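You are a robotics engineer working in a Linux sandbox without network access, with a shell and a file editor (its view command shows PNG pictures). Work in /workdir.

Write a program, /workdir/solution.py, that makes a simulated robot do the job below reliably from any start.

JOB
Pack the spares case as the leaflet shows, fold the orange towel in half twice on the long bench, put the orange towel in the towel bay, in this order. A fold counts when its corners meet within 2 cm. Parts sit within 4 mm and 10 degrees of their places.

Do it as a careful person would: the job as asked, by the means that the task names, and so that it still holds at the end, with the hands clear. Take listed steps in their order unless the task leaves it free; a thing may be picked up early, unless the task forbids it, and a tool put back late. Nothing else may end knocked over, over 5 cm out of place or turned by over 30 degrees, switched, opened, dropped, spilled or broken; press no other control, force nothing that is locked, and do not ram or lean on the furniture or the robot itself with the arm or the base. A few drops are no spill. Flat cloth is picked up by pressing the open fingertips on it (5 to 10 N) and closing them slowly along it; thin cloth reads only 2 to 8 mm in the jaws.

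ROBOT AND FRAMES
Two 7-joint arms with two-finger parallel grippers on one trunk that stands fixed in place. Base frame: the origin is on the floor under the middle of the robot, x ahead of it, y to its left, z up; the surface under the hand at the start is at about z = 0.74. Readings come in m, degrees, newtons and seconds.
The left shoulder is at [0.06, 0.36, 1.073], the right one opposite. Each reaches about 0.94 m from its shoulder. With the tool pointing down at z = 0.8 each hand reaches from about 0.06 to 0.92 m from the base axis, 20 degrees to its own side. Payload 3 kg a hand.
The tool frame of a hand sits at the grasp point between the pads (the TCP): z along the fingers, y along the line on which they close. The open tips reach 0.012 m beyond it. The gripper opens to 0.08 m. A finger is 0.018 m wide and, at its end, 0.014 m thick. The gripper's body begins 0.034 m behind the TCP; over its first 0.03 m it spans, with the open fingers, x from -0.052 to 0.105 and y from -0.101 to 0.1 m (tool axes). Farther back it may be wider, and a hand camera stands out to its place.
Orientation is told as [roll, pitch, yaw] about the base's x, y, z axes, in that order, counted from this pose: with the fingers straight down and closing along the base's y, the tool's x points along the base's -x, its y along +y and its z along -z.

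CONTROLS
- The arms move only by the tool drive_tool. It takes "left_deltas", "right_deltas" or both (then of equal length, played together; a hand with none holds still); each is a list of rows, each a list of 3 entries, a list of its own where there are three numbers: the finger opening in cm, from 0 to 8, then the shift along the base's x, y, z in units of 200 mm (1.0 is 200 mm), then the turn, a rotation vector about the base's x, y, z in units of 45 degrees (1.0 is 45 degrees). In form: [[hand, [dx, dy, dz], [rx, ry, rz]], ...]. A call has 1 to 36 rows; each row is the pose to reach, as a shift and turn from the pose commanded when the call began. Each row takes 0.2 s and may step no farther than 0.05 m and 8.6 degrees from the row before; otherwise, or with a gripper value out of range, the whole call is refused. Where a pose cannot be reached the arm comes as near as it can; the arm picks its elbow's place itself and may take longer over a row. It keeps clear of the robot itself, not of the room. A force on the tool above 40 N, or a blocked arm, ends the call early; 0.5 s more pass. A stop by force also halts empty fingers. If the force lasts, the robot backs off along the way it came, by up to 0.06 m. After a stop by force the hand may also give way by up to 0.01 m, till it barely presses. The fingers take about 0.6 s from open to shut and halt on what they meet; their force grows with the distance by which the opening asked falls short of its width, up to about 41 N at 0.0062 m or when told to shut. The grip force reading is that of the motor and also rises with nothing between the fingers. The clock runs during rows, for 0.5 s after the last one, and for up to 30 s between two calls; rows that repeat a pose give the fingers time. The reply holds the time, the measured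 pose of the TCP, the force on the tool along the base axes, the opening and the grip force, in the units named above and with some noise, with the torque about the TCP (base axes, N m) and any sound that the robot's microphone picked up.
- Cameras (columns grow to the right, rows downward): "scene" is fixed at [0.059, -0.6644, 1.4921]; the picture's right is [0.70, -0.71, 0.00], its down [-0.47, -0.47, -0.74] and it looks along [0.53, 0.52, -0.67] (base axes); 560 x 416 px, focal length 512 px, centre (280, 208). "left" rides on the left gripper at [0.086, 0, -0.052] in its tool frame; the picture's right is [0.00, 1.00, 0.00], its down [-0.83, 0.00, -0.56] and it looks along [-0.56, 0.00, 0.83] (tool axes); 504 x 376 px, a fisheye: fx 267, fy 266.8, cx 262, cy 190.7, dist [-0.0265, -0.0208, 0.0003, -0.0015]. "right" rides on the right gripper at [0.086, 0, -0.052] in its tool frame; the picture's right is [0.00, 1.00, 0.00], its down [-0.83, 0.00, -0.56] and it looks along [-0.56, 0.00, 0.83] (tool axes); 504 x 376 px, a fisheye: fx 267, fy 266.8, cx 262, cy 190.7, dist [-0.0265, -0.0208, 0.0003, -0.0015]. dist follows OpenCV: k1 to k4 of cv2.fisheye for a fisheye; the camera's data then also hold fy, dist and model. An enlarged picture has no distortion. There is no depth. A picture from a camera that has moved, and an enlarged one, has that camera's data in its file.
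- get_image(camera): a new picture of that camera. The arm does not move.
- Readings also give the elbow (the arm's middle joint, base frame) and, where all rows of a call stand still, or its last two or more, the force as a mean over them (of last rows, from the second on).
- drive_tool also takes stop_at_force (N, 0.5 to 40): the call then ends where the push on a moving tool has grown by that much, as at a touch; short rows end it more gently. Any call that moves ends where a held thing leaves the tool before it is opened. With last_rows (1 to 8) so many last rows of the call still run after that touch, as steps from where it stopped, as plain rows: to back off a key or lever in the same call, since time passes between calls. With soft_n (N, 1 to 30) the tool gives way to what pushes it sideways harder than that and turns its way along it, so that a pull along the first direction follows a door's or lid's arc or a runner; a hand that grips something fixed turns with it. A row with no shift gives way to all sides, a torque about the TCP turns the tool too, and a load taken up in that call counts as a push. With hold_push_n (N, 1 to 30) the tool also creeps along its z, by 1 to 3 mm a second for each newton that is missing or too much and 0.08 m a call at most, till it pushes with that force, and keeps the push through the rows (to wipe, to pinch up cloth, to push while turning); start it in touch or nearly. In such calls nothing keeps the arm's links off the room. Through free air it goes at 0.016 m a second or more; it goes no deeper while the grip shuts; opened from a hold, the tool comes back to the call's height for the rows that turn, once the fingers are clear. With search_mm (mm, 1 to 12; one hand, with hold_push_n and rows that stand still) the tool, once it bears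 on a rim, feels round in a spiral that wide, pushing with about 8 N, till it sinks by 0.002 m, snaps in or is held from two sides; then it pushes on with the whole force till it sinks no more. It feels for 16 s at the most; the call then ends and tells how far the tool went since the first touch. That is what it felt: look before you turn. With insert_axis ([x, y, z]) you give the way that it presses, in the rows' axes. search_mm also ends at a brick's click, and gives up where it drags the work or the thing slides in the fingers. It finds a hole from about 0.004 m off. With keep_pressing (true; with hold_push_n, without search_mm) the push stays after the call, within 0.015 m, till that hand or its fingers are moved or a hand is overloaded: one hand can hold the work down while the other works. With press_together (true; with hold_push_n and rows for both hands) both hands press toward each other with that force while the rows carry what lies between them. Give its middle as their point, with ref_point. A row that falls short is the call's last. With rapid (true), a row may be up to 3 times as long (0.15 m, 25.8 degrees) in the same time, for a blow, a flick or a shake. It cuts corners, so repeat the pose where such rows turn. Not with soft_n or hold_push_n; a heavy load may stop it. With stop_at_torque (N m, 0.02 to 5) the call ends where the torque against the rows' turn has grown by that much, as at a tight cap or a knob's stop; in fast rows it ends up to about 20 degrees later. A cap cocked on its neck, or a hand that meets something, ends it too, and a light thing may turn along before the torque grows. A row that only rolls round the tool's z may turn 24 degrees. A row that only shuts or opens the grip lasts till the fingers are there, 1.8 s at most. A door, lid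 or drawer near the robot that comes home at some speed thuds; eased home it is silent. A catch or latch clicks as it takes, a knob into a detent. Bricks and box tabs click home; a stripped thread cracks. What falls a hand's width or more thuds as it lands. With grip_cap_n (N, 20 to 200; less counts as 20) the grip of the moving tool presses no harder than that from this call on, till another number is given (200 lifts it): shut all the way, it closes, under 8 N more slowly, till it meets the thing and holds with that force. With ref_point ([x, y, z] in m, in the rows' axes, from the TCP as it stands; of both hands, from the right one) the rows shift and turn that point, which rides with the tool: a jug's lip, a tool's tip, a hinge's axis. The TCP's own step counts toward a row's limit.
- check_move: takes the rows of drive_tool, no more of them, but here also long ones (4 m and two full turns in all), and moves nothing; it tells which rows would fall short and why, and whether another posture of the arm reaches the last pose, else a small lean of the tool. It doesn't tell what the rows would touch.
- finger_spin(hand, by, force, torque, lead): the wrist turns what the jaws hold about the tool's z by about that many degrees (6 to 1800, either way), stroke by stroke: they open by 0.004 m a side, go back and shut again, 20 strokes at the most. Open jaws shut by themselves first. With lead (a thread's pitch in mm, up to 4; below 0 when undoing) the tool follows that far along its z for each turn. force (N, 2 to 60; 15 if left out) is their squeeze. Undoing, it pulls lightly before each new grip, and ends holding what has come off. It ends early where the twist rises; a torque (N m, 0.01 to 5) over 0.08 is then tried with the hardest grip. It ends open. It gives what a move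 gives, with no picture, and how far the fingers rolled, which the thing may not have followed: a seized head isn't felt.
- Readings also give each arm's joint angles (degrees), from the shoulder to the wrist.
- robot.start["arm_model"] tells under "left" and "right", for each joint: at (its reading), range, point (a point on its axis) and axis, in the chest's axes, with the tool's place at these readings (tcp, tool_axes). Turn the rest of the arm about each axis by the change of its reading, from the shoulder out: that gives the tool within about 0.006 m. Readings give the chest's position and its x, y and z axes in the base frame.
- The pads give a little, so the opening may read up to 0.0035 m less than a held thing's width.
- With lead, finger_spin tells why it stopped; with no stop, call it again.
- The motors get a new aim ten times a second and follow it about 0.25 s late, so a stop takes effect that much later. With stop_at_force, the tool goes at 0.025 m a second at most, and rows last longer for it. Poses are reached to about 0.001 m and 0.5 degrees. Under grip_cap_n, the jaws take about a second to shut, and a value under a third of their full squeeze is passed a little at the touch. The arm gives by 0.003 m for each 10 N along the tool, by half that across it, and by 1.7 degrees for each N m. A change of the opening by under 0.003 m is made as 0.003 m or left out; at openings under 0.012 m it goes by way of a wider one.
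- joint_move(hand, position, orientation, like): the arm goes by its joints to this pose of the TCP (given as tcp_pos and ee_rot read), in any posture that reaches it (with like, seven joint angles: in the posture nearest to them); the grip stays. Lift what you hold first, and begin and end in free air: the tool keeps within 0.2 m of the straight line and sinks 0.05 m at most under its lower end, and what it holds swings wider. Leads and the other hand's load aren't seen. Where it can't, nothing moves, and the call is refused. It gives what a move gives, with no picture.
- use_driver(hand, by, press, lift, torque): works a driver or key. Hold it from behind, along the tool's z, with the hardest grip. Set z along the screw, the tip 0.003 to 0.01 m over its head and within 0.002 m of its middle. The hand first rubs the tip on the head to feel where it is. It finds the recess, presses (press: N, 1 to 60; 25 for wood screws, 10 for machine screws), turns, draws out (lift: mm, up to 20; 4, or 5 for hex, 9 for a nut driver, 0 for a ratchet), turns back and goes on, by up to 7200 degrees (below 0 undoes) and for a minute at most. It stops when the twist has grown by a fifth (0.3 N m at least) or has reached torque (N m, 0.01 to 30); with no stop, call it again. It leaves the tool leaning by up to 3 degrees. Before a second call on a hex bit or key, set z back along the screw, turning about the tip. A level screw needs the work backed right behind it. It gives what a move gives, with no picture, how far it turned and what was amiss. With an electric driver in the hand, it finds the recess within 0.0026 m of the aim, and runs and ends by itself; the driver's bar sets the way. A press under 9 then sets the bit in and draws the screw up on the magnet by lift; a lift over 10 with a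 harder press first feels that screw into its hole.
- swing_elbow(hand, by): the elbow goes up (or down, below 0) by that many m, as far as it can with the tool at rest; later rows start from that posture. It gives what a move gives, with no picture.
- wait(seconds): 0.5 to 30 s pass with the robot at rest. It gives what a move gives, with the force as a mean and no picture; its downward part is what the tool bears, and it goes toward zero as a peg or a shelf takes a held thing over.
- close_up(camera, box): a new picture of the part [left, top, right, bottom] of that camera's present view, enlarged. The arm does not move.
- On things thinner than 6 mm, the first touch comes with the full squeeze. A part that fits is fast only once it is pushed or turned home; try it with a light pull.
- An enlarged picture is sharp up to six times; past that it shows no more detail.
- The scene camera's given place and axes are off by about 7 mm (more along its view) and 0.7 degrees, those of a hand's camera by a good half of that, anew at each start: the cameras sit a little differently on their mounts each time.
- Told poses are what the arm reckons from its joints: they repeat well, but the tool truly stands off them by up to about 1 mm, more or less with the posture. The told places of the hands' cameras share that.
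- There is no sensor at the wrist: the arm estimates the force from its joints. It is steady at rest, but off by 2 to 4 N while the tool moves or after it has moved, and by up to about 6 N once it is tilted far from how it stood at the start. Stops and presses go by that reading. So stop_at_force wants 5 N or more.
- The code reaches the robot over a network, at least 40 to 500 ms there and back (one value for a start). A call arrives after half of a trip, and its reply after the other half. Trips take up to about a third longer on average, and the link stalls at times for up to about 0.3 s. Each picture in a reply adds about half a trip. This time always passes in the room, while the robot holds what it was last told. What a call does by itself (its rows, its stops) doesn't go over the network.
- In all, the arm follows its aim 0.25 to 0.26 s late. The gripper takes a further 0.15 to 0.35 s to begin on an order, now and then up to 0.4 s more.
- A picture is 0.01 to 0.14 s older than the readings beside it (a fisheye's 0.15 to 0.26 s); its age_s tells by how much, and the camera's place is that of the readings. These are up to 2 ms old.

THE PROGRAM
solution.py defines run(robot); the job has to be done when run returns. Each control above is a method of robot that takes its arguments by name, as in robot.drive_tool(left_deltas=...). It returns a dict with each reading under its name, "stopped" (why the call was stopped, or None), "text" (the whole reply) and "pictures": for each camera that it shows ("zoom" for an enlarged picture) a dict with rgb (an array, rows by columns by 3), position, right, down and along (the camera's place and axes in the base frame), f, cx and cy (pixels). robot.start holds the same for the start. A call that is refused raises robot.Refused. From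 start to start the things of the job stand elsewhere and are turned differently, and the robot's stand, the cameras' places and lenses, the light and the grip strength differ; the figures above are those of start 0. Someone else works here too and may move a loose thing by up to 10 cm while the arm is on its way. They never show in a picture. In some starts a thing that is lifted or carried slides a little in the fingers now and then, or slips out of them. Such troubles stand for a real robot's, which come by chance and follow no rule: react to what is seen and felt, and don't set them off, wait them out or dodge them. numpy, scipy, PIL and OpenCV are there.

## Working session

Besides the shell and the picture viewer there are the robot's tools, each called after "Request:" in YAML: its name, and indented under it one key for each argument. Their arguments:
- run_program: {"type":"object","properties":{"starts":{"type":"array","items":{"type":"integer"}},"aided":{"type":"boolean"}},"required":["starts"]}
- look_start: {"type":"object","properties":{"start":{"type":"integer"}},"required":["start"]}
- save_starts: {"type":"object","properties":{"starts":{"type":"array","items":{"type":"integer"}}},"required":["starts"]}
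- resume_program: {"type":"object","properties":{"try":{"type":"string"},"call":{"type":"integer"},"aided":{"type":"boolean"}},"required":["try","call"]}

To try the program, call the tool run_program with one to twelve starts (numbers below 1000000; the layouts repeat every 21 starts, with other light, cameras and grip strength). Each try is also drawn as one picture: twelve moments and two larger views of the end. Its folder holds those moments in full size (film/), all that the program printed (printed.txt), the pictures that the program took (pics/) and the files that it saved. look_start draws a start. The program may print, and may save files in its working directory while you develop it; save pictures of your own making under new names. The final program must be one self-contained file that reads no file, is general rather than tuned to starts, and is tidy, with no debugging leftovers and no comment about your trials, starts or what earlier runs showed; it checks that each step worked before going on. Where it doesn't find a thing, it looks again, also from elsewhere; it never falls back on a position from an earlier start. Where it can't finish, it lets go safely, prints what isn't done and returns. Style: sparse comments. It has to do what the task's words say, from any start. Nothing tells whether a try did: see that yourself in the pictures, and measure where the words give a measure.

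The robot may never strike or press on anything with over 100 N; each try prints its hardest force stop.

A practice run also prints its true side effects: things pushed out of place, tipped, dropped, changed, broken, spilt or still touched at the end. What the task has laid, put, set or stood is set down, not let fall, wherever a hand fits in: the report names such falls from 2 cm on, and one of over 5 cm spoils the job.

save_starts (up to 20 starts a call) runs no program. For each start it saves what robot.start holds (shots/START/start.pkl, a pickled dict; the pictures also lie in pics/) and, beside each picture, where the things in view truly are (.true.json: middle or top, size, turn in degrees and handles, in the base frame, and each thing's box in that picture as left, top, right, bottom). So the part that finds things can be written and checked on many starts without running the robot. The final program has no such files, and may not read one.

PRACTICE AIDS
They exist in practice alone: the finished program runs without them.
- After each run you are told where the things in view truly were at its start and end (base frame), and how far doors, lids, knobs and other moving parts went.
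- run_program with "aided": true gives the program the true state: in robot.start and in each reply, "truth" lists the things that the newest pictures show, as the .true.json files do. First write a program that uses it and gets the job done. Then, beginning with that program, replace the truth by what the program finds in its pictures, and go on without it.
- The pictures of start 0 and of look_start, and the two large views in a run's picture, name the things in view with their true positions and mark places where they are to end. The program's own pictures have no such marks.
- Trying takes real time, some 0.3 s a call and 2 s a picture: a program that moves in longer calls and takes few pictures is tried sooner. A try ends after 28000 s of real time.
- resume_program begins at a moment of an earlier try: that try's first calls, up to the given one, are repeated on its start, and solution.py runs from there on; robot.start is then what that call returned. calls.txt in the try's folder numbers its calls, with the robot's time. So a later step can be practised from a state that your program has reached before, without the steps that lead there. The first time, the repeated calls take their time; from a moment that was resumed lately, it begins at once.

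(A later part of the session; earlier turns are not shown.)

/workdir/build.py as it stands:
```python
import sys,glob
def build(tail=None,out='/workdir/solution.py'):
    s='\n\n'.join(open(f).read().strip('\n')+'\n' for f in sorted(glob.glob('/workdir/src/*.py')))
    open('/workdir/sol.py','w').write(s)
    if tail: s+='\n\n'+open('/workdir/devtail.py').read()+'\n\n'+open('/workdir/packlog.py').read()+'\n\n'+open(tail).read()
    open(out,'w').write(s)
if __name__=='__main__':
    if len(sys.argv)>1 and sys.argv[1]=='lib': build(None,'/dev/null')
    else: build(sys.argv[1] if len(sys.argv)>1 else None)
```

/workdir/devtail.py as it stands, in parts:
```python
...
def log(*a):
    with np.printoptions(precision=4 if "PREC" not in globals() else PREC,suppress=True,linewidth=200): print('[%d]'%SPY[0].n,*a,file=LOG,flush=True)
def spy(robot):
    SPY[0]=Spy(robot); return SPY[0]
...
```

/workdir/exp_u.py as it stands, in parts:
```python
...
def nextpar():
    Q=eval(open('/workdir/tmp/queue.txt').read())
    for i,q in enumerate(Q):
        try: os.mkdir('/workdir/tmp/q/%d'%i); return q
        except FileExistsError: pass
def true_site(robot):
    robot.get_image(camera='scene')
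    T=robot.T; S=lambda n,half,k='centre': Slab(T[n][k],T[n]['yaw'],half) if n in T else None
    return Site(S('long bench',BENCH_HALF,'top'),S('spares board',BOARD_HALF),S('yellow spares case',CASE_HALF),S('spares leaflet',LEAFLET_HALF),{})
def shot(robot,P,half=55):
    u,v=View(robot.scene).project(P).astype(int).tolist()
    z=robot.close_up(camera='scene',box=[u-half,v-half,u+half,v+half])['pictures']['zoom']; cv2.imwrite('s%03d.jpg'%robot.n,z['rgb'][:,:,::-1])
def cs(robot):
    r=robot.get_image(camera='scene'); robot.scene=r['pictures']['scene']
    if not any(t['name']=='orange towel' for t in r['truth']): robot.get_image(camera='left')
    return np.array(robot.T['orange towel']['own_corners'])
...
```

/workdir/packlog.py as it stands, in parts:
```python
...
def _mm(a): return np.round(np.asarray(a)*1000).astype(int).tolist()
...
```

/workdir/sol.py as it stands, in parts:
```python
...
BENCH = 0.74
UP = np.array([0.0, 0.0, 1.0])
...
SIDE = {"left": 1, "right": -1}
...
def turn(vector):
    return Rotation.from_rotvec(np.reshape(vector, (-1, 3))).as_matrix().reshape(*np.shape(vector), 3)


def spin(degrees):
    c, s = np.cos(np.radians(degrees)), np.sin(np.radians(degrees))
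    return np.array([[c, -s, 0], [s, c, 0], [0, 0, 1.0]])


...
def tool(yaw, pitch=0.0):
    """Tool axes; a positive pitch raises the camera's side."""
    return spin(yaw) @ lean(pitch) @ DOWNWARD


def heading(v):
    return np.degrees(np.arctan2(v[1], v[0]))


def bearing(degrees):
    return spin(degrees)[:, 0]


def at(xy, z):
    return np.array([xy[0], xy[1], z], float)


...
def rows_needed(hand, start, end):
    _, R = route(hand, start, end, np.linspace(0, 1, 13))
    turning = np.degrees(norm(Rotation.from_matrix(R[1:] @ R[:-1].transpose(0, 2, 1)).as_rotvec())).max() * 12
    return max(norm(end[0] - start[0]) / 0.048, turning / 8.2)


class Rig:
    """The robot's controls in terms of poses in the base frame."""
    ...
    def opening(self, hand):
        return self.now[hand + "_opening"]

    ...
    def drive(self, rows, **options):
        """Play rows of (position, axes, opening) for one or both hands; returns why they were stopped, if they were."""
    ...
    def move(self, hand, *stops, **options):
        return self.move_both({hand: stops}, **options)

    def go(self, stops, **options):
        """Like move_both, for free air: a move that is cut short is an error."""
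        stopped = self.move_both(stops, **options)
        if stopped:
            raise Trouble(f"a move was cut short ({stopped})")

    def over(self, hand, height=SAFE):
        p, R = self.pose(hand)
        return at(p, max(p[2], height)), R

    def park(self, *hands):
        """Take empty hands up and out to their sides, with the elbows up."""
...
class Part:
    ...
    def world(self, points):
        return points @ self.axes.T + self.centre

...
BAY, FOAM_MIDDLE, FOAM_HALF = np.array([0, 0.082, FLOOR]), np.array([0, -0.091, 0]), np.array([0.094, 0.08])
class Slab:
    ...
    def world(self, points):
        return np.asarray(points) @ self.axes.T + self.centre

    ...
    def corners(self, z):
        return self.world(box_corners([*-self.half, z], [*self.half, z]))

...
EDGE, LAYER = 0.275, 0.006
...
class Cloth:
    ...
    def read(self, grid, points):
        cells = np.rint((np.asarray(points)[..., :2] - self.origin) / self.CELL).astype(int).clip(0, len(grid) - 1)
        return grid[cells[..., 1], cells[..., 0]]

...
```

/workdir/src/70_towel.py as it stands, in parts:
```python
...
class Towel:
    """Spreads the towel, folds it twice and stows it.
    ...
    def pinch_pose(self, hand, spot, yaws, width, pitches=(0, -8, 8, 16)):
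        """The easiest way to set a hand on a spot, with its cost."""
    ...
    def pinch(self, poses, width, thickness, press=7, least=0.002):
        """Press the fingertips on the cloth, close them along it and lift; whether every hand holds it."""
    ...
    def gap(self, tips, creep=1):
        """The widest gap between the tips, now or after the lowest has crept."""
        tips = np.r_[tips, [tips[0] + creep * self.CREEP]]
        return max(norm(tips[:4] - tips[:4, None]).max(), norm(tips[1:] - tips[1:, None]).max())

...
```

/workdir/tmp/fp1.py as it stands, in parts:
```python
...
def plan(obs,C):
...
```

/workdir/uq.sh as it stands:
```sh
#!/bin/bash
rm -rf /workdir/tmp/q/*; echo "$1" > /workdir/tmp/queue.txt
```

```bash
cd /workdir; sed -n 1,60p exp_u.py | cut -c1-220; cat tmp/sm.py; grep -n "def stow" -A32 tmp/70_towel_v085.py; cat runs/087_start9/log.txt | cut -c1-200
```

```text
import os
PREC=0
def nextpar():
    Q=eval(open('/workdir/tmp/queue.txt').read())
    for i,q in enumerate(Q):
        try: os.mkdir('/workdir/tmp/q/%d'%i); return q
        except FileExistsError: pass
def true_site(robot):
    robot.get_image(camera='scene')
    T=robot.T; S=lambda n,half,k='centre': Slab(T[n][k],T[n]['yaw'],half) if n in T else None
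    return Site(S('long bench',BENCH_HALF,'top'),S('spares board',BOARD_HALF),S('yellow spares case',CASE_HALF),S('spares leaflet',LEAFLET_HALF),{})
def shot(robot,P,half=55):
    u,v=View(robot.scene).project(P).astype(int).tolist()
    z=robot.close_up(camera='scene',box=[u-half,v-half,u+half,v+half])['pictures']['zoom']; cv2.imwrite('s%03d.jpg'%robot.n,z['rgb'][:,:,::-1])
def cs(robot):
    r=robot.get_image(camera='scene'); robot.scene=r['pictures']['scene']
    if not any(t['name']=='orange towel' for t in r['truth']): robot.get_image(camera='left')
    return np.array(robot.T['orange towel']['own_corners'])
class Strip:
    """truth: frame with x along way (toward the stationary end), y toward the open side"""
    def __init__(s,robot,toward_robot=True):
        s.robot=robot; C=cs(robot); o=np.argsort(C[:,0]*(1 if toward_robot else -1)); st,mv=o[:2],o[2:]
        st=st[np.argsort(C[st,2])]; mv=mv[np.argsort(-C[mv,2])]; s.order=np.r_[st,mv]
        s.way=unit((C[st].mean(0)-C[mv].mean(0))*[1,1,0]); s.side=np.cross(UP,s.way); s.side*=np.sign((C.mean(0)-robot.T['orange towel']['centre'])@s.side)
        s.o=at(C[st[0]],BENCH); s.F=np.array([s.way,s.side,UP]).T
    def st(s,tag,rig=None,pic=False,at_=-.08):
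        C=cs(s.robot)[s.order]; Q=(C-s.o)@s.F*1000
        log(tag,' '.join('(%d %d %d)'%tuple(np.round(q)) for q in Q),'MAX %d'%norm(Q[:,None,:2]-Q[:,:2]).max(),rig and [rig.opening(h) for h in SIDE])
        if pic: shot(s.robot,s.o+at_*s.way-.06*s.side+.02*UP,65)
        return C
def shift_top(tw,S,C,q):
    rig=tw.rig; way,side=S.way,S.side; a,b=at(C[1],BENCH),at(C[2],BENCH)
    spots=[a-q['inset']*way-q['deep']*side,b+q['inset']*way-q['deep']*side]
    poses,_,_=tw.pinch_poses([(spots[0],-way),(spots[1],way)],q['sw'])
    tw.pinch(poses,q['sw'],.012,q['spress'],0,-side); S.st(' top pinched',rig)
    P0={h:rig.pose(h) for h in SIDE}; h=q['lift']
    stops=[(0,h-.025,-.008),(q['s'],h-.025,-.008),(q['s'],q['low']-.025,0)]
    rig.move_both({k:[(p+s*way+z*UP+y*side,poses[k][1]) for s,z,y in stops] for k,(p,R) in P0.items()},pace=.4,rest=1); S.st(' top laid',rig,q.get('pics'),-.137)
    tw.let_flop({k:(rig.pose(k)[0],poses[k][1]) for k in SIDE},side,.044); return S.st('shifted',rig)
def end_poses(middle,way,span,roll):
    across=np.cross(UP,way)*np.sign(way[0])
    return {hand:(middle+side*span/2*across,turn(np.radians(roll)*np.cross(UP,way))@tool(heading(-side*across),-12)) for hand,side in SIDE.items()}
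def f2(tw,S,C,q):
    rig=tw.rig; way,side=S.way,S.side
    far=at(C[0],BENCH)-.067*side+.002*way; near=at(C[3],BENCH)-.067*side-.002*way; span=.09
    poses=end_poses(near+q['in2']*way+.018*UP,way,span,q['roll0'])
    rig.gather(poses,q['w']); rig.move_both({h:[(at(p,SAFE),R),(p+.03*UP,R),(p+.012*UP,R)] for h,(p,R) in poses.items()},q['w'],rest=1)
    w=q['w']; openings=np.r_[[w]*6,np.arange(w,.016,-q.get('step',.006)),[0]*4]
    shifts=np.minimum(w-np.r_[w,openings[:-1]],w-.01)/2
    dips=turn(np.radians(q['dip'])*np.minimum(shifts/(w/2-.01),1)[:,None]**1.5*np.cross(UP,way))
    rig.drive({h:[(p+.006*UP+s*way*q.get('comp',1),dp@R,g) for g,s,dp in zip(openings,shifts,dips)] for h,(p,R) in poses.items()},hold_push_n=q['press'])
    S.st(' shut',rig)
    rig.move_both({h:[(rig.pose(h)[0]+.03*UP+.012*way,R)] for h,(p,R) in poses.items()},grip=0,rest=2)
    C=S.st(' pinched',rig); log('   tips rel tcp',(C[2:]-rig.pose('left')[0])@S.F*1000)
    if q.get('track',1): far=at(C[0],BENCH)-.067*side+.002*way
    start=(rig.pose('left')[0]+rig.pose('right')[0])/2; end=far-q['short']*way+q['z']*UP
    t=np.linspace(0,1,7)[1:,None]
    arc=start+(.3-.3*np.cos(np.pi*t)+.4*t)*(end-start)+q['arc']*np.sin(np.pi*t)*UP
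    arc=[end_poses(m,way,span,q['roll0']+k*(q['roll']-q['roll0'])) for m,k in zip(arc,t[:,0])]
    r=rig.move_both({h:[s[h] for s in arc] for h in SIDE},rest=1); S.st(' laid %s'%r,rig,q.get('pics'))
import cv2,numpy as np,glob,sys
fs=sorted(glob.glob('runs/%s*/s[0-9]*.jpg'%sys.argv[1])); n=int(sys.argv[2]) if len(sys.argv)>2 else 3; s=int(sys.argv[3]) if len(sys.argv)>3 else 280
ims=[cv2.resize(cv2.imread(f),(s,s)) for f in fs]
while len(ims)%n: ims.append(np.zeros_like(ims[0]))
cv2.imwrite('tmp/o.png',np.vstack([np.hstack(ims[i:i+n]) for i in range(0,len(ims),n)]))
426:    def stow(self, corners):
427-        """Hang the folded towel from a pinch near its spine and trail it into the bay, so that no layer tucks under."""
428-        rig, case, plans = self.rig, self.site.case, []
429-        spot, bay = corners.mean(0) - 0.023 * self.open_end, case.world(BAY)
430-        trail = np.array([[0.095, 0, 0.16], [0.095, 0, 0.115], [0.07, 0, 0.088], [0.04, 0, 0.068], [0.01, 0, 0.053],
431-                          [-0.01, 0, 0.045]])
432-        for hand, side, pitch in itertools.product(SIDE, (90, -90), range(-32, 33, 8)):
433-            pose, cost = self.pinch_pose(hand, spot, [heading(self.open_end) + side], 0.08, [pitch])
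434-            for yaw, roll in itertools.product(case.yaw + np.array([0, 90, 180]), range(-24, 25, 12)):
435-                R = turn(np.radians(roll) * bearing(yaw + 90)) @ tool(yaw + side, pitch)
436-                path = bay + trail @ spin(yaw).T
437-                load = max(cost, self.cost(hand, path, np.tile(R, (len(path), 1, 1)), 0.08).max(), 0.6)
438-                effort = (abs(pitch) + abs(roll - 3)) / 150 + rows_needed(hand, pose, (path[0], R)) / 400
439-                plans.append((load + effort + (load > 0.95), hand, pose, [(p, R) for p in path], yaw))
440-        _, hand, pose, stops, yaw = min(plans, key=lambda plan: plan[0])
441-        if not self.pinch({hand: pose}, 0.08, 4 * self.LAYER, 10, 0.012):
442-            return
443-        lifted = [(at(spot + ahead * self.open_end, BENCH + height), pose[1])
444-                  for ahead, height in ((0.03, 0.065), (0.06, 0.12), (0.06, 0.2))]
445-        rig.go({hand: [*lifted, (at(stops[0][0], BENCH + 0.2), stops[0][1]), stops[0]]}, pace=0.8, rest=2)
446-        rig.move(hand, *stops[1:], pace=0.6)
447-        self.release([hand], 0.08)
448-        change = spin(yaw - heading(self.open_end))
449-        self.place, self.open_side, self.open_end = bay, change @ self.open_side, change @ self.open_end
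450-
451-    def in_bay(self, cloth):
452-        return (np.abs(self.site.case.local(cloth.outline) - BAY)[:, :2] < [0.096, 0.092]).all()
453-
454-    def put_away(self, cloth):
455-        """Whether the folded towel has come to lie in its bay, still folded."""
456-        self.obstacles = self.site.obstacles()
457-        for _ in range(4):
458-            self.stow(cloth.quad()[0])
[6] start [[11, 4], [14, 3], [0, -3]] z [3, 7, 15, 24] gap 15.2 centre [545, -12] t 357.0
[11]   lift True [('r', [0.53, 0.059], 0.0162)]
[17] (-1, 0.023, 0.08, 8) [[4, 15], [8, 17], [-8, 5]] z [8, 9, 20, 26] gap 20.2 centre [13, -2] t 396.1
[22]   lift True [('r', [0.509, -0.46], 0.0192)]
[28] (-1, 0.023, 0.08, 8) [[7, 15], [11, 17], [-2, 4]] z [8, 9, 18, 27] gap 20.1 centre [-4, -1] t 424.5
[33]   lift True [('r', [0.494, -0.451], 0.0178)]
[39] (-1, 0.023, 0.08, 8) [[4, 15], [11, 16], [-5, 7]] z [8, 8, 19, 26] gap 19.2 centre [2, 0] t 453.2
```

```bash
cd /workdir; cat src/00_core.py
```

```text
"""Pack the spares case, fold the orange towel twice and lay it in the towel bay."""
import copy
import itertools
from typing import NamedTuple

import cv2
import numpy as np
from scipy import ndimage
from scipy.optimize import least_squares, minimize
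from scipy.spatial.transform import Rotation

BENCH = 0.74
UP = np.array([0.0, 0.0, 1.0])
DOWNWARD = np.diag([-1.0, 1.0, -1.0])
SIDE = {"left": 1, "right": -1}
OTHER = {"left": "right", "right": "left"}
SHOULDER = {hand: np.array([0.06, 0.36 * side, 1.073]) for hand, side in SIDE.items()}
LENS, SIGHT = np.array([0.086, 0.0, -0.052]), np.array([-0.56, 0.0, 0.83])
TIP = 0.012
SAFE, TALLEST = 0.9, 0.825
ORIGIN = np.zeros(3), np.eye(3)
PLAY = 0.0045


class Trouble(Exception):
    """A step did not come off."""


# A picture that shows nothing of use can also end in an error of the arithmetic.
FAULTS = Trouble, ValueError, IndexError, ArithmeticError, cv2.error


# ---------------------------------------------------------------- geometry

def unit(v):
    v = np.asarray(v, float)
    return v / (np.linalg.norm(v, axis=-1, keepdims=True) + 1e-12)


def norm(v):
    return np.linalg.norm(v, axis=-1)


def wrap(degrees):
    return (degrees + 180.0) % 360.0 - 180.0


def turn(vector):
    return Rotation.from_rotvec(np.reshape(vector, (-1, 3))).as_matrix().reshape(*np.shape(vector), 3)


def spin(degrees):
    c, s = np.cos(np.radians(degrees)), np.sin(np.radians(degrees))
    return np.array([[c, -s, 0], [s, c, 0], [0, 0, 1.0]])


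def lean(degrees):
    c, s = np.cos(np.radians(degrees)), np.sin(np.radians(degrees))
    return np.array([[c, 0, s], [0, 1.0, 0], [-s, 0, c]])


def tool(yaw, pitch=0.0):
    """Tool axes; a positive pitch raises the camera's side."""
    return spin(yaw) @ lean(pitch) @ DOWNWARD


def heading(v):
    return np.degrees(np.arctan2(v[1], v[0]))


def bearing(degrees):
    return spin(degrees)[:, 0]


def at(xy, z):
    return np.array([xy[0], xy[1], z], float)


def angle(a, b):
    return np.degrees(np.arccos(np.clip(np.sum(unit(a) * unit(b), -1), -1, 1)))


def swing(a, b):
    """The rotation vector of the shortest turn from direction a to b."""
    axis = np.cross(a, b)
    if norm(axis) < 1e-9:
        axis = np.cross(a, [0.6, 0.8, 0.0])
    return unit(axis) * np.radians(angle(a, b))


def turn_between(Ra, Rb):
    return Rotation.from_matrix(Rb @ Ra.T).as_rotvec()


def yaw_and_tilt(R):
    tilt = swing(-UP, R[:, 2])
    return heading(-(turn(-tilt) @ R)[:, 0]), tilt


# ---------------------------------------------------------------- pictures

class View:
    """A picture with the place of its camera."""

    def __init__(self, data, mount=np.zeros(6)):
        self.data = data
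        self.rgb = np.ascontiguousarray(data["rgb"])
        self.shape = self.rgb.shape[:2]
        self.focal = np.array([data["f"], data.get("fy", data["f"])], float)
        self.centre = np.array([data["cx"], data["cy"]], float) - 0.5
        self.dist = data["dist"] if data.get("model") == "fisheye" else None
        u, _, vt = np.linalg.svd(np.array([data["right"], data["down"], data["along"]], float).T)
        self.told = np.array(data["position"], float), u @ vt
        self.hidden = np.zeros(self.shape, bool)
        self.maps = {}
        self.remount(mount)

    def remount(self, mount):
        position, axes = self.told
        self.eye = position + axes @ mount[:3]
        self.axes = axes @ turn(mount[3:])

    def project(self, points):
        c = (np.asarray(points) - self.eye) @ self.axes
        if self.dist is None:
            return self.centre + self.focal * c[..., :2] / np.maximum(c[..., 2:], 1e-3)
        r = np.hypot(c[..., 0], c[..., 1]) + 1e-12
        t = np.minimum(np.arctan2(r, c[..., 2]), 1.4)
        bent = t * (1 + sum(k * t ** (2 * i + 2) for i, k in enumerate(self.dist)))
        return self.centre + self.focal * c[..., :2] * (bent / r)[..., None]

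    def on_plane(self, z):
        """For an enlarged picture: the points at a height that its pixels show."""
        u, v = np.meshgrid(np.arange(self.shape[1]), np.arange(self.shape[0]))
        rays = np.dstack([(np.dstack([u, v]) - self.centre) / self.focal, np.ones(self.shape)]) @ self.axes.T
        return self.eye + rays * (z - self.eye[2]) / np.minimum(rays[..., 2:], -0.05)

    def inside(self, pixels, border=0):
        return ((pixels >= border) & (pixels <= np.array(self.shape[::-1]) - 1 - border)).all(-1)

    def sample(self, image, pixels):
        if not pixels.size:
            return np.zeros(pixels.shape[:-1] + image.shape[2:], image.dtype)
        got = cv2.remap(image, np.float32(pixels).reshape(-1, pixels.shape[-2], 2), None, cv2.INTER_LINEAR)
        return got.reshape(pixels.shape[:-1] + image.shape[2:])

    def colour(self):
        if "colour" not in self.maps:
            self.maps["colour"] = cv2.GaussianBlur(np.float32(self.rgb), (0, 0), 0.8) / 255
        return self.maps["colour"]

    def tone(self):
        """Log ratios of red and of blue to green, and log brightness."""
        if "tone" not in self.maps:
            r, g, b = cv2.split(np.log(self.colour() + 0.02))
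            self.maps["tone"] = cv2.merge([r - g, b - g, (r + g + b) / 3])
        return self.maps["tone"]

    def cover(self, *hulls):
        """The pixels within the convex hulls of sets of points."""
        mask = np.zeros(self.shape, np.uint8)
        for points in hulls:
            if ((points - self.eye) @ self.axes[:, 2]).min() > 0.005:
                cv2.fillConvexPoly(mask, cv2.convexHull(np.int32(self.project(points).clip(-9e3, 9e3))), 1)
        return mask > 0

    def sees(self, pixels, border=2):
        return self.inside(pixels, border) & (self.sample(self.hidden.view(np.uint8), pixels) == 0)


# ---------------------------------------------------------------- the arms

def box_corners(low, high):
    return np.array(list(itertools.product(*zip(low, high))))


def hand_boxes(opening):
    """The gripper as boxes (low corner, high corner) in the tool frame; the four of the fingers come first."""
    g = opening / 2
    return np.array([
        [[-0.009, g, -0.012], [0.009, g + 0.0155, TIP]],
        [[-0.009, -g - 0.0155, -0.012], [0.009, -g, TIP]],
        [[-0.011, g + 0.004, -0.036], [0.011, g + 0.027, -0.010]],
        [[-0.011, -g - 0.027, -0.036], [0.011, -g - 0.004, -0.010]],
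        [[-0.021, -0.103, -0.070], [0.021, 0.103, -0.034]],
        [[-0.032, -0.105, -0.130], [0.032, 0.105, -0.065]],
        [[-0.052, -0.018, -0.086], [-0.020, 0.018, -0.044]],
        [[0.076, -0.016, -0.087], [0.101, 0.016, -0.054]],
        [[0.076, -0.016, -0.087], [0.113, 0.016, -0.068]],
        [[0.020, -0.008, -0.102], [0.085, 0.008, -0.070]],
        [[-0.050, -0.050, -0.290], [0.050, 0.050, -0.110]],
        [[-0.066, -0.090, -0.160], [0.066, 0.090, -0.115]],
    ])


def hand_gaps(p, R, opening, points):
    """For stacks of poses: how far each box of the hand is from the nearest of some points."""
    points = points[norm(points - p.mean(0)) < 0.32 + norm(p - p.mean(0)).max()]
    boxes = hand_boxes(opening)
    if not len(points):
        return np.ones((len(p), len(boxes)))
    local = np.float32((points - p[:, None]) @ R)
    gaps = []
    for low, high in np.float32(boxes):
        x, y, z = (np.maximum(low[k] - local[..., k], local[..., k] - high[k]) for k in range(3))
        outside = np.sqrt(np.maximum(x, 0) ** 2 + np.maximum(y, 0) ** 2 + np.maximum(z, 0) ** 2)
        gaps.append((outside + np.minimum(np.maximum(np.maximum(x, y), z), 0)).min(1))
    return np.array(gaps).T


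def hide_hand(view):
    p, R = view.tool
    g = view.opening / 2
    pad = box_corners([-0.0095, g - 0.0007, -0.007], [0.0095, g + 0.0157, TIP])
    link = np.r_[box_corners([-0.01, g + 0.007, -0.007], [0.01, g + 0.017, -0.005]),
                 box_corners([-0.012, g + 0.017, -0.026], [0.012, g + 0.028, -0.021])]
    root = box_corners([-0.012, g + 0.011, -0.04], [0.012, g + 0.028, -0.021])
    body = [box_corners([-0.025, y, -0.06], [0.024, y + 0.03, -0.033]) for y in np.arange(-0.105, 0.1, 0.03)]
    pieces = [piece * [1, side, 1] for piece in (pad, link, root) for side in (1, -1)] + body
    view.hidden = view.cover(*[piece @ R.T + p for piece in pieces])


def posture(hand, p, R):
    """Wrist, elbow and joints 5 to 7 of an arm with its elbow up, for stacks of tool poses."""
    shoulder = SHOULDER[hand]
    upper, fore = 0.3266, 0.3928
    z = R[..., 2]
    flange = p - 0.207 * z
    out = unit((flange - shoulder) * [1, 1, 0])
    offset = unit(np.cross(z, np.cross(out, UP)))
    for _ in range(8):
        wrist = flange - 0.088 * offset
        span = norm(wrist - shoulder)
        line = unit(wrist - shoulder)
        across = unit(np.cross(UP, line))
        over = np.cross(line, across)
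        s = np.clip(span, 0.1, upper + fore - 1e-3)
        a = np.arccos((upper ** 2 + s ** 2 - fore ** 2) / (2 * upper * s))[..., None]
        b = np.arccos((fore ** 2 + s ** 2 - upper ** 2) / (2 * fore * s))[..., None] + 0.2116
        forearm = np.cos(b) * line - np.sin(b) * over
        offset = unit(offset + unit(forearm - np.sum(forearm * z, -1, keepdims=True) * z))
    elbow = shoulder + upper * (np.cos(a) * line + np.sin(a) * over)
    hinge = np.cross(offset, z)
    q7 = np.degrees(np.arctan2(np.sum(offset * R[..., 1], -1), -np.sum(offset * R[..., 0], -1)))
    return wrist, elbow, span, angle(hinge, across), angle(forearm, z), wrap(SIDE[hand] * -q7 + 45) - 45


def strain(hand, p, R, nearest=0.3):
    """How awkward tool poses are for an arm: 0 is easy, 1 and more is out of reach."""
    _, _, span, q5, q6, q7 = posture(hand, p, R)
    return np.max([(span - 0.62) / 0.09, 1 + (nearest - span) / 0.1, (q5 - 45) / 70, (29 - q6) / 32, (q6 - 115) / 40,
                   (np.abs(q7 + 45) - 115) / 42, 0 * span], axis=0)


def arms_apart(left, right):
    """The room between the forearms and wrists of the two arms, for stacks of their tool poses."""
    t = np.linspace(0, 1, 7)[:, None]
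    links = []
    for hand, (p, R) in zip(SIDE, (left, right)):
        wrist, elbow, tip, z = (v[..., None, :] for v in (*posture(hand, p, R)[:2], p, R[..., 2]))
        links.append(np.concatenate([elbow + t * (wrist - elbow), tip - (0.14 + 0.12 * t) * z], -2))
    return norm(links[0][..., None, :] - links[1][..., None, :, :]).min((-1, -2)) - 0.11


def leaning(hand, p, R, degrees):
    """Tool axes with the fingers leaning away from the shoulder, which stretches the reach."""
    axis = np.cross(unit((p - SHOULDER[hand]) * [1, 1, 0]), UP)
    return turn(np.radians(degrees) * axis) @ R


def eased(hand, p, R, limit=0.7):
    """The tool's axes, leaning no more than the reach calls for."""
    leans = np.array(sorted(range(-24, 40, 3), key=abs))
    options = leaning(hand, p, R, leans[:, None])
    load = strain(hand, np.tile(p, (len(options), 1)), options)
    return options[np.argmin(np.maximum(load, limit) + 0.003 * np.abs(leans))]


def viewpoint(hand, eye, target, yaw):
    """The easiest tool pose, turned little from a yaw, with the camera at an eye and facing a target; and its cost."""
    yaws = np.arange(0, 360, 15)
    R = np.array([turn(swing(tool(y) @ SIGHT, target - eye)) @ tool(y) for y in yaws])
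    p = eye - R @ LENS
    cost = np.maximum(strain(hand, p, R), 0.5) + 0.001 * np.abs(wrap(yaws - yaw)) + 0.004 * angle(R[..., 2], -UP)
    return (p[cost.argmin()], R[cost.argmin()]), cost.min()


def route(hand, start, end, t):
    """Poses at the fractions t of the way between two, turning so that the wrist stays within its range."""
    (yaw0, tilt0), (yaw1, tilt1) = yaw_and_tilt(start[1]), yaw_and_tilt(end[1])
    middle0, middle1 = (heading(p - SHOULDER[hand]) - 45 * SIDE[hand] for p in (start[0], end[0]))
    wound0, wound1 = SIDE[hand] * (posture(hand, *map(np.array, zip(start, end)))[-1] + 45)
    sweep = (wound1 + wrap(yaw1 - middle1 - wound1)) - (wound0 + wrap(yaw0 - middle0 - wound0)) + wrap(middle1 - middle0)
    if abs(sweep) > 335 and norm((end[0] - start[0])[:2]) < 0.1:
        sweep = wrap(sweep)
    t = np.asarray(t)[:, None]
    R = turn(tilt0 + t * (tilt1 - tilt0)) @ turn(np.radians(yaw0 + t * sweep) * UP) @ DOWNWARD
    return start[0] + t * (end[0] - start[0]), R


def rows_needed(hand, start, end):
    _, R = route(hand, start, end, np.linspace(0, 1, 13))
    turning = np.degrees(norm(Rotation.from_matrix(R[1:] @ R[:-1].transpose(0, 2, 1)).as_rotvec())).max() * 12
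    return max(norm(end[0] - start[0]) / 0.048, turning / 8.2)


class Rig:
    """The robot's controls in terms of poses in the base frame."""

    def __init__(self, robot):
        self.robot = robot
        self.now = robot.start
        self.asked = {hand: 0.08 for hand in SIDE}
        self.mount = {hand: np.zeros(6) for hand in SIDE}
        self.lens = {}
        for hand in SIDE:
            data = robot.start["pictures"][hand]
            p, R = self.pose(hand)
            local = {key: R.T @ data[key] for key in ("right", "down", "along")}
            self.lens[hand] = View({**data, **local, "position": R.T @ (data["position"] - p)})

    def pose(self, hand):
        R = Rotation.from_euler("xyz", self.now[hand + "_ee_rot"], degrees=True).as_matrix() @ DOWNWARD
        return np.array(self.now[hand + "_tcp_pos"], float), R

    def opening(self, hand):
        return self.now[hand + "_opening"]

    def wait(self, seconds):
        self.now = self.robot.wait(seconds=seconds)

    def drive(self, rows, **options):
        """Play rows of (position, axes, opening) for one or both hands; returns why they were stopped, if they were."""
        count = len(next(iter(rows.values())))
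        for first in range(0, count, 36):
            deltas = {}
            for hand, poses in rows.items():
                p0, R0 = poses[first - 1][:2] if first else self.pose(hand)
                deltas[hand + "_deltas"] = [
                    [float(np.clip(g * 100, 0, 8)), ((p - p0) / 0.2).tolist(),
                     (np.degrees(turn_between(R0, R)) / 45).tolist()] for p, R, g in poses[first:first + 36]]
                self.asked[hand] = poses[first:first + 36][-1][2]
            try:
                self.now = self.robot.drive_tool(**deltas, **options)
            except self.robot.Refused as refusal:
                raise Trouble(f"a move was refused ({refusal})") from None
            if self.now["stopped"] or "out of reach" in self.now["text"]:
                return self.now["stopped"] or "out of reach"
        return None

    def move_both(self, stops, grip=None, pace=1.0, rest=0, **options):
        """Move hands through as many stops each, in step."""
        rows = {hand: [] for hand in stops}
        paths = [[self.pose(hand), *stops[hand]] for hand in stops]
        for legs in zip(*[list(zip(path, path[1:])) for path in paths]):
            count = int(max(rows_needed(hand, *leg) for hand, leg in zip(stops, legs)) / pace) + 1
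            for hand, leg in zip(stops, legs):
                g = self.asked[hand] if grip is None else grip
                rows[hand] += [(p, R, g) for p, R in zip(*route(hand, *leg, np.arange(1, count + 1) / count))]
        return self.drive({hand: poses + poses[-1:] * rest for hand, poses in rows.items()}, **options)

    def move(self, hand, *stops, **options):
        return self.move_both({hand: stops}, **options)

    def go(self, stops, **options):
        """Like move_both, for free air: a move that is cut short is an error."""
        stopped = self.move_both(stops, **options)
        if stopped:
            raise Trouble(f"a move was cut short ({stopped})")

    def over(self, hand, height=SAFE):
        p, R = self.pose(hand)
        return at(p, max(p[2], height)), R

    def park(self, *hands):
        """Take empty hands up and out to their sides, with the elbows up."""
        homes = {hand: (np.array([0.4, 0.63 * SIDE[hand], 1.05]), tool(0)) for hand in hands}
        away = [hand for hand in hands if self.miss(hand, *homes[hand]) > 0.02]
        if away and self.move_both({hand: [self.over(hand), homes[hand]] for hand in away}):
            for hand in away:
                self.move(hand, self.over(hand))
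                self.move(hand, homes[hand])
        for hand in away:
            bent = np.abs(self.now[hand + "_joint angles"])[[2, 4]].max() > 65
            if (bent or self.miss(hand, *homes[hand]) > 0.02) and not self.unwind(hand, *homes[hand]):
                raise Trouble(f"the {hand} arm cannot be parked")

    def unwind(self, hand, p, R):
        """Go by the joints to a pose, with the elbow up and a little outward; whether the arm could."""
        wrist, *_, q7 = posture(hand, p, R)
        like = [-SIDE[hand] * heading(wrist - SHOULDER[hand]) - 24, 30, 22, 115, -20, 40, q7 + 14]
        angles = Rotation.from_matrix(R @ DOWNWARD).as_euler("xyz", degrees=True)
        try:
            self.now = self.robot.joint_move(hand=hand, position=p.tolist(), orientation=angles.tolist(),
                                             like=[float(q) for q in like])
        except self.robot.Refused:
            return False
        return True

    def untwist(self, hand):
        """Put an empty arm right if its wrist has got wound the other way round."""
        if abs(self.now[hand + "_joint angles"][6] - posture(hand, *self.pose(hand))[-1]) > 100:
            self.move(hand, self.over(hand))
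            p = self.pose(hand)[0] + 0.03 * UP
            self.unwind(hand, p, tool(heading(p - SHOULDER[hand])))

    def gather(self, poses, grip):
        """Bring both hands near some poses, a little to their own sides, with the elbows out of each other's way."""
        spots = {hand: at(p, SAFE + 0.02) + [0, 0.07 * SIDE[hand], 0] for hand, (p, _) in poses.items()}
        wide = {hand: (p, eased(hand, p, poses[hand][1])) for hand, p in spots.items()}
        self.move_both({hand: [self.over(hand), wide[hand]] for hand in SIDE}, grip)
        for hand in SIDE:
            if not 3 < self.now[hand + "_joint angles"][2] < 70 or self.miss(hand, *wide[hand]) > 0.02:
                self.unwind(hand, *wide[hand])

    def set_grip(self, hands, openings, **options):
        return self.drive({hand: [(*self.pose(hand), g) for g in openings] for hand in hands}, **options)

    def miss(self, hand, p, R):
        """How far the hand is from a pose, in m, with a degree counted as a millimetre."""
        p0, R0 = self.pose(hand)
        return max(norm(p - p0), np.degrees(norm(turn_between(R0, R))) / 1000)

    def face(self, hand, eye, target, yaw=None):
        """Bring an empty hand's camera to an eye, or as near as the arm reaches."""
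        self.untwist(hand)
        pose, _ = viewpoint(hand, eye, target, yaw_and_tilt(self.pose(hand)[1])[0] if yaw is None else yaw)
        stopped = self.move(hand, self.over(hand), pose, grip=0.08, rest=2)
        if stopped == "out of reach":
            self.wait(0.5)
        elif stopped:
            raise Trouble(f"a move was cut short ({stopped})")

    def look(self, hand, centre=None, radius=None):
        """A picture from a hand's camera: the whole of it, or enlarged about a point."""
        p, R = self.pose(hand)
        if centre is None:
            data = self.robot.get_image(camera=hand)["pictures"][hand]
        else:
            lens = self.lens[hand]
            local = R.T @ (centre - p)
            half = int(np.clip(lens.focal[0] * np.arctan(radius / norm(local - lens.eye)), 42, 150))
            u, v = np.clip(lens.project(local), half, np.array(lens.shape[::-1]) - half).astype(int).tolist()
            data = self.robot.close_up(camera=hand, box=[u - half, v - half, u + half, v + half])["pictures"]["zoom"]
        view = View(data, self.mount[hand])
        view.hand, view.tool, view.opening = hand, (p, R), self.opening(hand)
        hide_hand(view)
        return view
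```

```bash
cd /workdir; cat > exp_s5.py <<'EOF'
exec(open('/workdir/exp_u.py').read().split('class Strip')[0])
def stow2(self, corners, q):
    rig, case, back, plans = self.rig, self.site.case, self.ways[0], []
    spot, bay = corners.mean(0) - q.get('grab',0.023) * back, case.world(BAY)
    trail = np.array([[0.095, 0, 0.16], [0.095, 0, 0.115], [0.07, 0, 0.088], [0.04, 0, 0.068]]+[[x,0,z] for x,z in q['end']])
    for hand, side, pitch in itertools.product(SIDE, (90, -90), range(-32, 33, 8)):
        pose, cost = self.pinch_pose(hand, spot, [heading(back) + side], 0.08, [pitch])
        for yaw, roll in itertools.product(case.yaw + np.array([0, 90, 180, 270]), range(-24, 25, 12)):
            R = turn(np.radians(roll) * bearing(yaw + 90)) @ tool(yaw + side, pitch)
            path = bay + trail @ spin(yaw).T
            turned = np.tile(R, (len(path), 1, 1))
            load = max(cost, self.cost(hand, path, turned, 0.02).max(), self.cost(hand, path[-1:], turned[-1:], 0.08)[0], 0.6)
            effort = abs(pitch) / 150 + abs(roll) / 60 + rows_needed(hand, pose, (path[0], R)) / 400
            plans.append((load + effort + (load > 0.95), hand, pose, [(p, R) for p in path], yaw))
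    _, hand, pose, stops, yaw = min(plans, key=lambda plan: plan[0])
    if not self.pinch({hand: pose}, q.get('w',0.08), 5 * LAYER, q.get('press',10), 0.012):
        return False
    log('   held',rig.opening(hand))
    lifted = [(at(spot + ahead * back, BENCH + height), pose[1]) for ahead, height in ((0.03, 0.065), (0.06, 0.12), (0.06, 0.2))]
    rig.go({hand: [*lifted, (at(stops[0][0], BENCH + 0.2), stops[0][1]), stops[0]]}, pace=0.8, rest=2)
    rig.move(hand, *stops[1:-1], pace=0.6, rest=1)
    if q.get('pic'): shot(rig.robot,bay+.02*UP,50)
    openings=np.r_[np.linspace(.022,.08,q.get('n',6)),.08,.08]
    shares=np.r_[0,(openings[:-1]-.016)/.064]
    rig.drive({hand:[(stops[-2][0]+t*(stops[-1][0]-stops[-2][0]),stops[-1][1],g) for t,g in zip(shares,openings)]})
    rig.move(hand,rig.over(hand))
    self.place, self.ways = bay, self.ways @ spin(yaw - heading(back)).T
def run(robot):
    robot=spy(robot); rig=Rig(robot); site=true_site(robot); C=cs(robot); site.towel=C; Towel.find_home=lambda s:(0,0); tw=Towel(rig,site)
    tw.ways=np.array([[0,1,0],[-1,0,0.]]); k=np.argsort(C[:,2])
    def st(tag):
        C=cs(robot)[k]; T=C@tw.ways.T; c=np.array(robot.T['orange towel']['centre'])
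        log(tag,_mm(T[1:]-T[0]),'z',_mm(C[:,2]-BENCH),'gap %.1f'%(tw.gap(T,0)*1000),'centre',_mm((c-site.case.world(BAY))@tw.ways.T),'size',_mm(np.array(robot.T['orange towel']['size'])),'t',robot.time); 
        if tag!='start': shot(robot,c,50)
        return at(c,BENCH)
    c=st('start')
    for par in nextpar():
        stow2(tw,c[None],par); rig.park(*SIDE); c=st(par)
EOF
python3 build.py exp_s5.py; ./uq.sh "[[dict(end=[(.01,.053),(-.01,.045),(-.01,.045)],n=4,pic=1),dict(end=[(.01,.053),(-.005,.047),(-.037,.047)]),dict(end=[(.01,.056),(-.015,.052),(-.03,.052)])],[dict(end=[(.01,.053),(-.005,.047),(-.037,.047)]),dict(end=[(.01,.053),(-.005,.04),(-.037,.04)]),dict(end=[(.01,.053),(-.02,.04),(-.045,.04)])]]"
```

```text
(no output)
```

Request:
resume_program:
  try: "072_start9"
  call: 153
  aided: true

```text
start 9: the program crashed; ended at 360 s after 6 calls; force stops 0; side effects: none; picture: runs/089_start9/film.png
truly, at the start (base frame, m): yellow spares case middle [0.558, -0.391, 0.755], turned 151.0 degrees; green grease pot middle [0.566, 0.243, 0.764], turned -78.0 degrees; orange seal pot middle [0.381, 0.262, 0.768], turned 109.0 degrees; blue line spool middle [0.468, 0.208, 0.758], turned 162.0 degrees; teal defog bottle middle [0.602, 0.368, 0.782], turned -58.0 degrees; marker beacon middle [0.501, 0.358, 0.779], turned -4.0 degrees; black valve stopper middle [0.367, 0.369, 0.763], turned -6.0 degrees; brass valve insert middle [0.429, 0.359, 0.76], turned 31.0 degrees; pink mouthpiece middle [0.636, 0.189, 0.751], turned -3.0 degrees; purple torch battery middle [0.614, 0.323, 0.78], turned -50.0 degrees; inflator nipple middle [0.319, 0.325, 0.748], turned 18.0 degrees; orange towel middle [0.592, 0.026, 0.762], its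 own corners [[0.563, -0.016, 0.743], [0.512, 0.073, 0.743], [0.547, 0.085, 0.785], [0.673, -0.084, 0.743]], 29% lying open; long bench top [0.699, -0.54, 0.74], turned -90.0 degrees; towel bay top [0.519, -0.463, 0.745], turned 151.0 degrees; spares board middle [0.498, 0.3, 0.748], turned -90.0 degrees
truly, at the end (base frame, m): yellow spares case middle [0.558, -0.391, 0.755], turned 151.0 degrees; green grease pot middle [0.566, 0.243, 0.764], turned -78.0 degrees; orange seal pot middle [0.381, 0.262, 0.768], turned 109.0 degrees; blue line spool middle [0.468, 0.208, 0.758], turned 162.0 degrees; teal defog bottle middle [0.602, 0.368, 0.782], turned -58.0 degrees; marker beacon middle [0.501, 0.358, 0.779], turned -4.0 degrees; black valve stopper middle [0.367, 0.369, 0.763], turned -6.0 degrees; brass valve insert middle [0.429, 0.359, 0.76], turned 31.0 degrees; pink mouthpiece middle [0.636, 0.189, 0.751], turned -3.0 degrees; purple torch battery middle [0.614, 0.323, 0.78], turned -50.0 degrees; inflator nipple middle [0.319, 0.325, 0.748], turned 18.0 degrees; orange towel middle [0.53, 0.082, 0.752], its own corners [[0.465, 0.153, 0.747], [0.469, 0.142, 0.743], [0.472, 0.142, 0.764], [0.466, 0.156, 0.755]], 28% lying open; long bench top [0.699, -0.54, 0.74], turned -90.0 degrees; towel bay top [0.519, -0.463, 0.745], turned 151.0 degrees; spares board middle [0.498, 0.3, 0.748], turned -90.0 degrees; spares leaflet middle [0.938, -0.09, 0.873], turned -83.0 degrees
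Traceback (most recent call last):
  File "solution.py", line 2853, in run
    c=st('start')
  File "solution.py", line 2850, in st
    log(tag,_mm(T[1:]-T[0]),'z',_mm(C[:,2]-BENCH),'gap %.1f'%(tw.gap(T,0)*1000),'centre',_mm((c-site.case.world(BAY))@tw.ways.T),'size',_mm(np.array(robot.T['orange towel']['size'])),'t',robot.time);
                                                                                                                                                     ~~~~~~~~~~~~~~~~~~~~~~~^^^^^^^^
KeyError: 'size'
```

Request:
resume_program:
  try: "072_start9"
  call: 153
  aided: true

```text
start 9: the program crashed; ended at 360 s after 6 calls; force stops 0; side effects: none; picture: runs/090_start9/film.png
truly, at the start (base frame, m): yellow spares case middle [0.558, -0.391, 0.755], turned 151.0 degrees; green grease pot middle [0.566, 0.243, 0.764], turned -78.0 degrees; orange seal pot middle [0.381, 0.262, 0.768], turned 109.0 degrees; blue line spool middle [0.468, 0.208, 0.758], turned 162.0 degrees; teal defog bottle middle [0.602, 0.368, 0.782], turned -58.0 degrees; marker beacon middle [0.501, 0.358, 0.779], turned -4.0 degrees; black valve stopper middle [0.367, 0.369, 0.763], turned -6.0 degrees; brass valve insert middle [0.429, 0.359, 0.76], turned 31.0 degrees; pink mouthpiece middle [0.636, 0.189, 0.751], turned -3.0 degrees; purple torch battery middle [0.614, 0.323, 0.78], turned -50.0 degrees; inflator nipple middle [0.319, 0.325, 0.748], turned 18.0 degrees; orange towel middle [0.592, 0.026, 0.762], its own corners [[0.563, -0.016, 0.743], [0.512, 0.073, 0.743], [0.547, 0.085, 0.785], [0.673, -0.084, 0.743]], 29% lying open; long bench top [0.699, -0.54, 0.74], turned -90.0 degrees; towel bay top [0.519, -0.463, 0.745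], turned 151.0 degrees; spares board middle [0.498, 0.3, 0.748], turned -90.0 degrees
truly, at the end (base frame, m): yellow spares case middle [0.558, -0.391, 0.755], turned 151.0 degrees; green grease pot middle [0.566, 0.243, 0.764], turned -78.0 degrees; orange seal pot middle [0.381, 0.262, 0.768], turned 109.0 degrees; blue line spool middle [0.468, 0.208, 0.758], turned 162.0 degrees; teal defog bottle middle [0.602, 0.368, 0.782], turned -58.0 degrees; marker beacon middle [0.501, 0.358, 0.779], turned -4.0 degrees; black valve stopper middle [0.367, 0.369, 0.763], turned -6.0 degrees; brass valve insert middle [0.429, 0.359, 0.76], turned 31.0 degrees; pink mouthpiece middle [0.636, 0.189, 0.751], turned -3.0 degrees; purple torch battery middle [0.614, 0.323, 0.78], turned -50.0 degrees; inflator nipple middle [0.319, 0.325, 0.748], turned 18.0 degrees; orange towel middle [0.53, 0.082, 0.752], its own corners [[0.465, 0.153, 0.747], [0.469, 0.142, 0.743], [0.472, 0.142, 0.764], [0.466, 0.156, 0.755]], 28% lying open; long bench top [0.699, -0.54, 0.74], turned -90.0 degrees; towel bay top [0.519, -0.463, 0.745], turned 151.0 degrees; spares board middle [0.498, 0.3, 0.748], turned -90.0 degrees; spares leaflet middle [0.938, -0.09, 0.873], turned -83.0 degrees
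Traceback (most recent call last):
  File "solution.py", line 2853, in run
    c=st('start')
  File "solution.py", line 2850, in st
    log(tag,_mm(T[1:]-T[0]),'z',_mm(C[:,2]-BENCH),'gap %.1f'%(tw.gap(T,0)*1000),'centre',_mm((c-site.case.world(BAY))@tw.ways.T),'size',_mm(np.array(robot.T['orange towel']['size'])),'t',robot.time);
                                                                                                                                                     ~~~~~~~~~~~~~~~~~~~~~~~^^^^^^^^
KeyError: 'size'
```

```bash
cd /workdir; cat runs/089*/log.txt runs/090*/log.txt | cut -c1-260; python3 tmp/sm.py '0[89][90]_' 4 280
```

```text
(no output)
```

```bash
cd /workdir; sed -i "s/,'size',_mm(np.array(robot.T\['orange towel'\]\['size'\]))/,'cz',_mm(c[2:]-BENCH)/" exp_s5.py; python3 build.py exp_s5.py; rm -rf tmp/q/*; python3 - <<'EOF'
import json,glob
f=glob.glob('/workdir/shots/9/**/*scene*.true.json',recursive=True)[0]
for t in json.load(open(f)) if isinstance(json.load(open(f)),list) else json.load(open(f))['things']:
    if 'towel' in t['name']: print(t)
EOF
```

```text
{'name': 'orange towel', 'centre': [0.592, 0.026, 0.762], 'corners': [[0.512, 0.073, 0.743], [0.56, -0.044, 0.754], [0.679, -0.072, 0.753], [0.578, 0.128, 0.765]], 'top_z': 0.816, 'own_corners': [[0.563, -0.016, 0.743], [0.512, 0.073, 0.743], [0.547, 0.085, 0.785], [0.673, -0.084, 0.743]], 'lies_open': 0.29, 'box': [200, 170, 295, 219]}
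{'name': 'towel bay', 'top': [0.519, -0.463, 0.745], 'size': [0.186, 0.178], 'yaw': 151.0}
```

Request:
resume_program:
  try: "072_start9"
  call: 153
  aided: true

```text
start 9: the program ran to its end; ended at 468 s after 41 calls; force stops 0; side effects: none; picture: runs/091_start9/film.png
truly, at the start (base frame, m): yellow spares case middle [0.558, -0.391, 0.755], turned 151.0 degrees; green grease pot middle [0.566, 0.243, 0.764], turned -78.0 degrees; orange seal pot middle [0.381, 0.262, 0.768], turned 109.0 degrees; blue line spool middle [0.468, 0.208, 0.758], turned 162.0 degrees; teal defog bottle middle [0.602, 0.368, 0.782], turned -58.0 degrees; marker beacon middle [0.501, 0.358, 0.779], turned -4.0 degrees; black valve stopper middle [0.367, 0.369, 0.763], turned -6.0 degrees; brass valve insert middle [0.429, 0.359, 0.76], turned 31.0 degrees; pink mouthpiece middle [0.636, 0.189, 0.751], turned -3.0 degrees; purple torch battery middle [0.614, 0.323, 0.78], turned -50.0 degrees; inflator nipple middle [0.319, 0.325, 0.748], turned 18.0 degrees; orange towel middle [0.592, 0.026, 0.762], its own corners [[0.563, -0.016, 0.743], [0.512, 0.073, 0.743], [0.547, 0.085, 0.785], [0.673, -0.084, 0.743]], 29% lying open; long bench top [0.699, -0.54, 0.74], turned -90.0 degrees; towel bay top [0.519, -0.463, 0.745], turned 151.0 degrees; spares board middle [0.498, 0.3, 0.748], turned -90.0 degrees
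truly, at the end (base frame, m): yellow spares case middle [0.558, -0.391, 0.755], turned 151.0 degrees; green grease pot middle [0.566, 0.243, 0.764], turned -78.0 degrees; orange seal pot middle [0.381, 0.262, 0.768], turned 109.0 degrees; blue line spool middle [0.468, 0.208, 0.758], turned 162.0 degrees; teal defog bottle middle [0.602, 0.368, 0.782], turned -58.0 degrees; marker beacon middle [0.501, 0.358, 0.779], turned -4.0 degrees; black valve stopper middle [0.367, 0.369, 0.763], turned -6.0 degrees; brass valve insert middle [0.429, 0.359, 0.76], turned 31.0 degrees; pink mouthpiece middle [0.636, 0.189, 0.751], turned -3.0 degrees; purple torch battery middle [0.614, 0.323, 0.78], turned -50.0 degrees; inflator nipple middle [0.319, 0.325, 0.748], turned 18.0 degrees; orange towel middle [0.509, -0.48, 0.76], its own corners [[0.471, -0.396, 0.752], [0.477, -0.402, 0.748], [0.475, -0.409, 0.767], [0.471, -0.392, 0.76]], 24% lying open; long bench top [0.699, -0.54, 0.74], turned -90.0 degrees; towel bay top [0.519, -0.463, 0.745], turned 151.0 degrees
```

Request:
resume_program:
  try: "072_start9"
  call: 153
  aided: true

```text
start 9: the program ran to its end; ended at 453 s after 38 calls; force stops 0; side effects: none; picture: runs/092_start9/film.png
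truly, at the start (base frame, m): yellow spares case middle [0.558, -0.391, 0.755], turned 151.0 degrees; green grease pot middle [0.566, 0.243, 0.764], turned -78.0 degrees; orange seal pot middle [0.381, 0.262, 0.768], turned 109.0 degrees; blue line spool middle [0.468, 0.208, 0.758], turned 162.0 degrees; teal defog bottle middle [0.602, 0.368, 0.782], turned -58.0 degrees; marker beacon middle [0.501, 0.358, 0.779], turned -4.0 degrees; black valve stopper middle [0.367, 0.369, 0.763], turned -6.0 degrees; brass valve insert middle [0.429, 0.359, 0.76], turned 31.0 degrees; pink mouthpiece middle [0.636, 0.189, 0.751], turned -3.0 degrees; purple torch battery middle [0.614, 0.323, 0.78], turned -50.0 degrees; inflator nipple middle [0.319, 0.325, 0.748], turned 18.0 degrees; orange towel middle [0.592, 0.026, 0.762], its own corners [[0.563, -0.016, 0.743], [0.512, 0.073, 0.743], [0.547, 0.085, 0.785], [0.673, -0.084, 0.743]], 29% lying open; long bench top [0.699, -0.54, 0.74], turned -90.0 degrees; towel bay top [0.519, -0.463, 0.745], turned 151.0 degrees; spares board middle [0.498, 0.3, 0.748], turned -90.0 degrees
truly, at the end (base frame, m): yellow spares case middle [0.583, -0.391, 0.755], turned 158.0 degrees; green grease pot middle [0.566, 0.243, 0.764], turned -78.0 degrees; orange seal pot middle [0.381, 0.262, 0.768], turned 109.0 degrees; blue line spool middle [0.468, 0.208, 0.758], turned 162.0 degrees; teal defog bottle middle [0.602, 0.368, 0.782], turned -58.0 degrees; marker beacon middle [0.501, 0.358, 0.779], turned -4.0 degrees; black valve stopper middle [0.367, 0.369, 0.763], turned -6.0 degrees; brass valve insert middle [0.429, 0.359, 0.76], turned 31.0 degrees; pink mouthpiece middle [0.636, 0.189, 0.751], turned -3.0 degrees;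 purple torch battery middle [0.614, 0.323, 0.78], turned -50.0 degrees; inflator nipple middle [0.319, 0.325, 0.748], turned 18.0 degrees; orange towel middle [0.515, -0.452, 0.762], its own corners [[0.597, -0.412, 0.751], [0.592, -0.422, 0.748], [0.581, -0.415, 0.767], [0.599, -0.414, 0.761]], 22% lying open; long bench top [0.699, -0.54, 0.74], turned -90.0 degrees; towel bay top [0.552, -0.467, 0.745], turned 158.0 degrees
```

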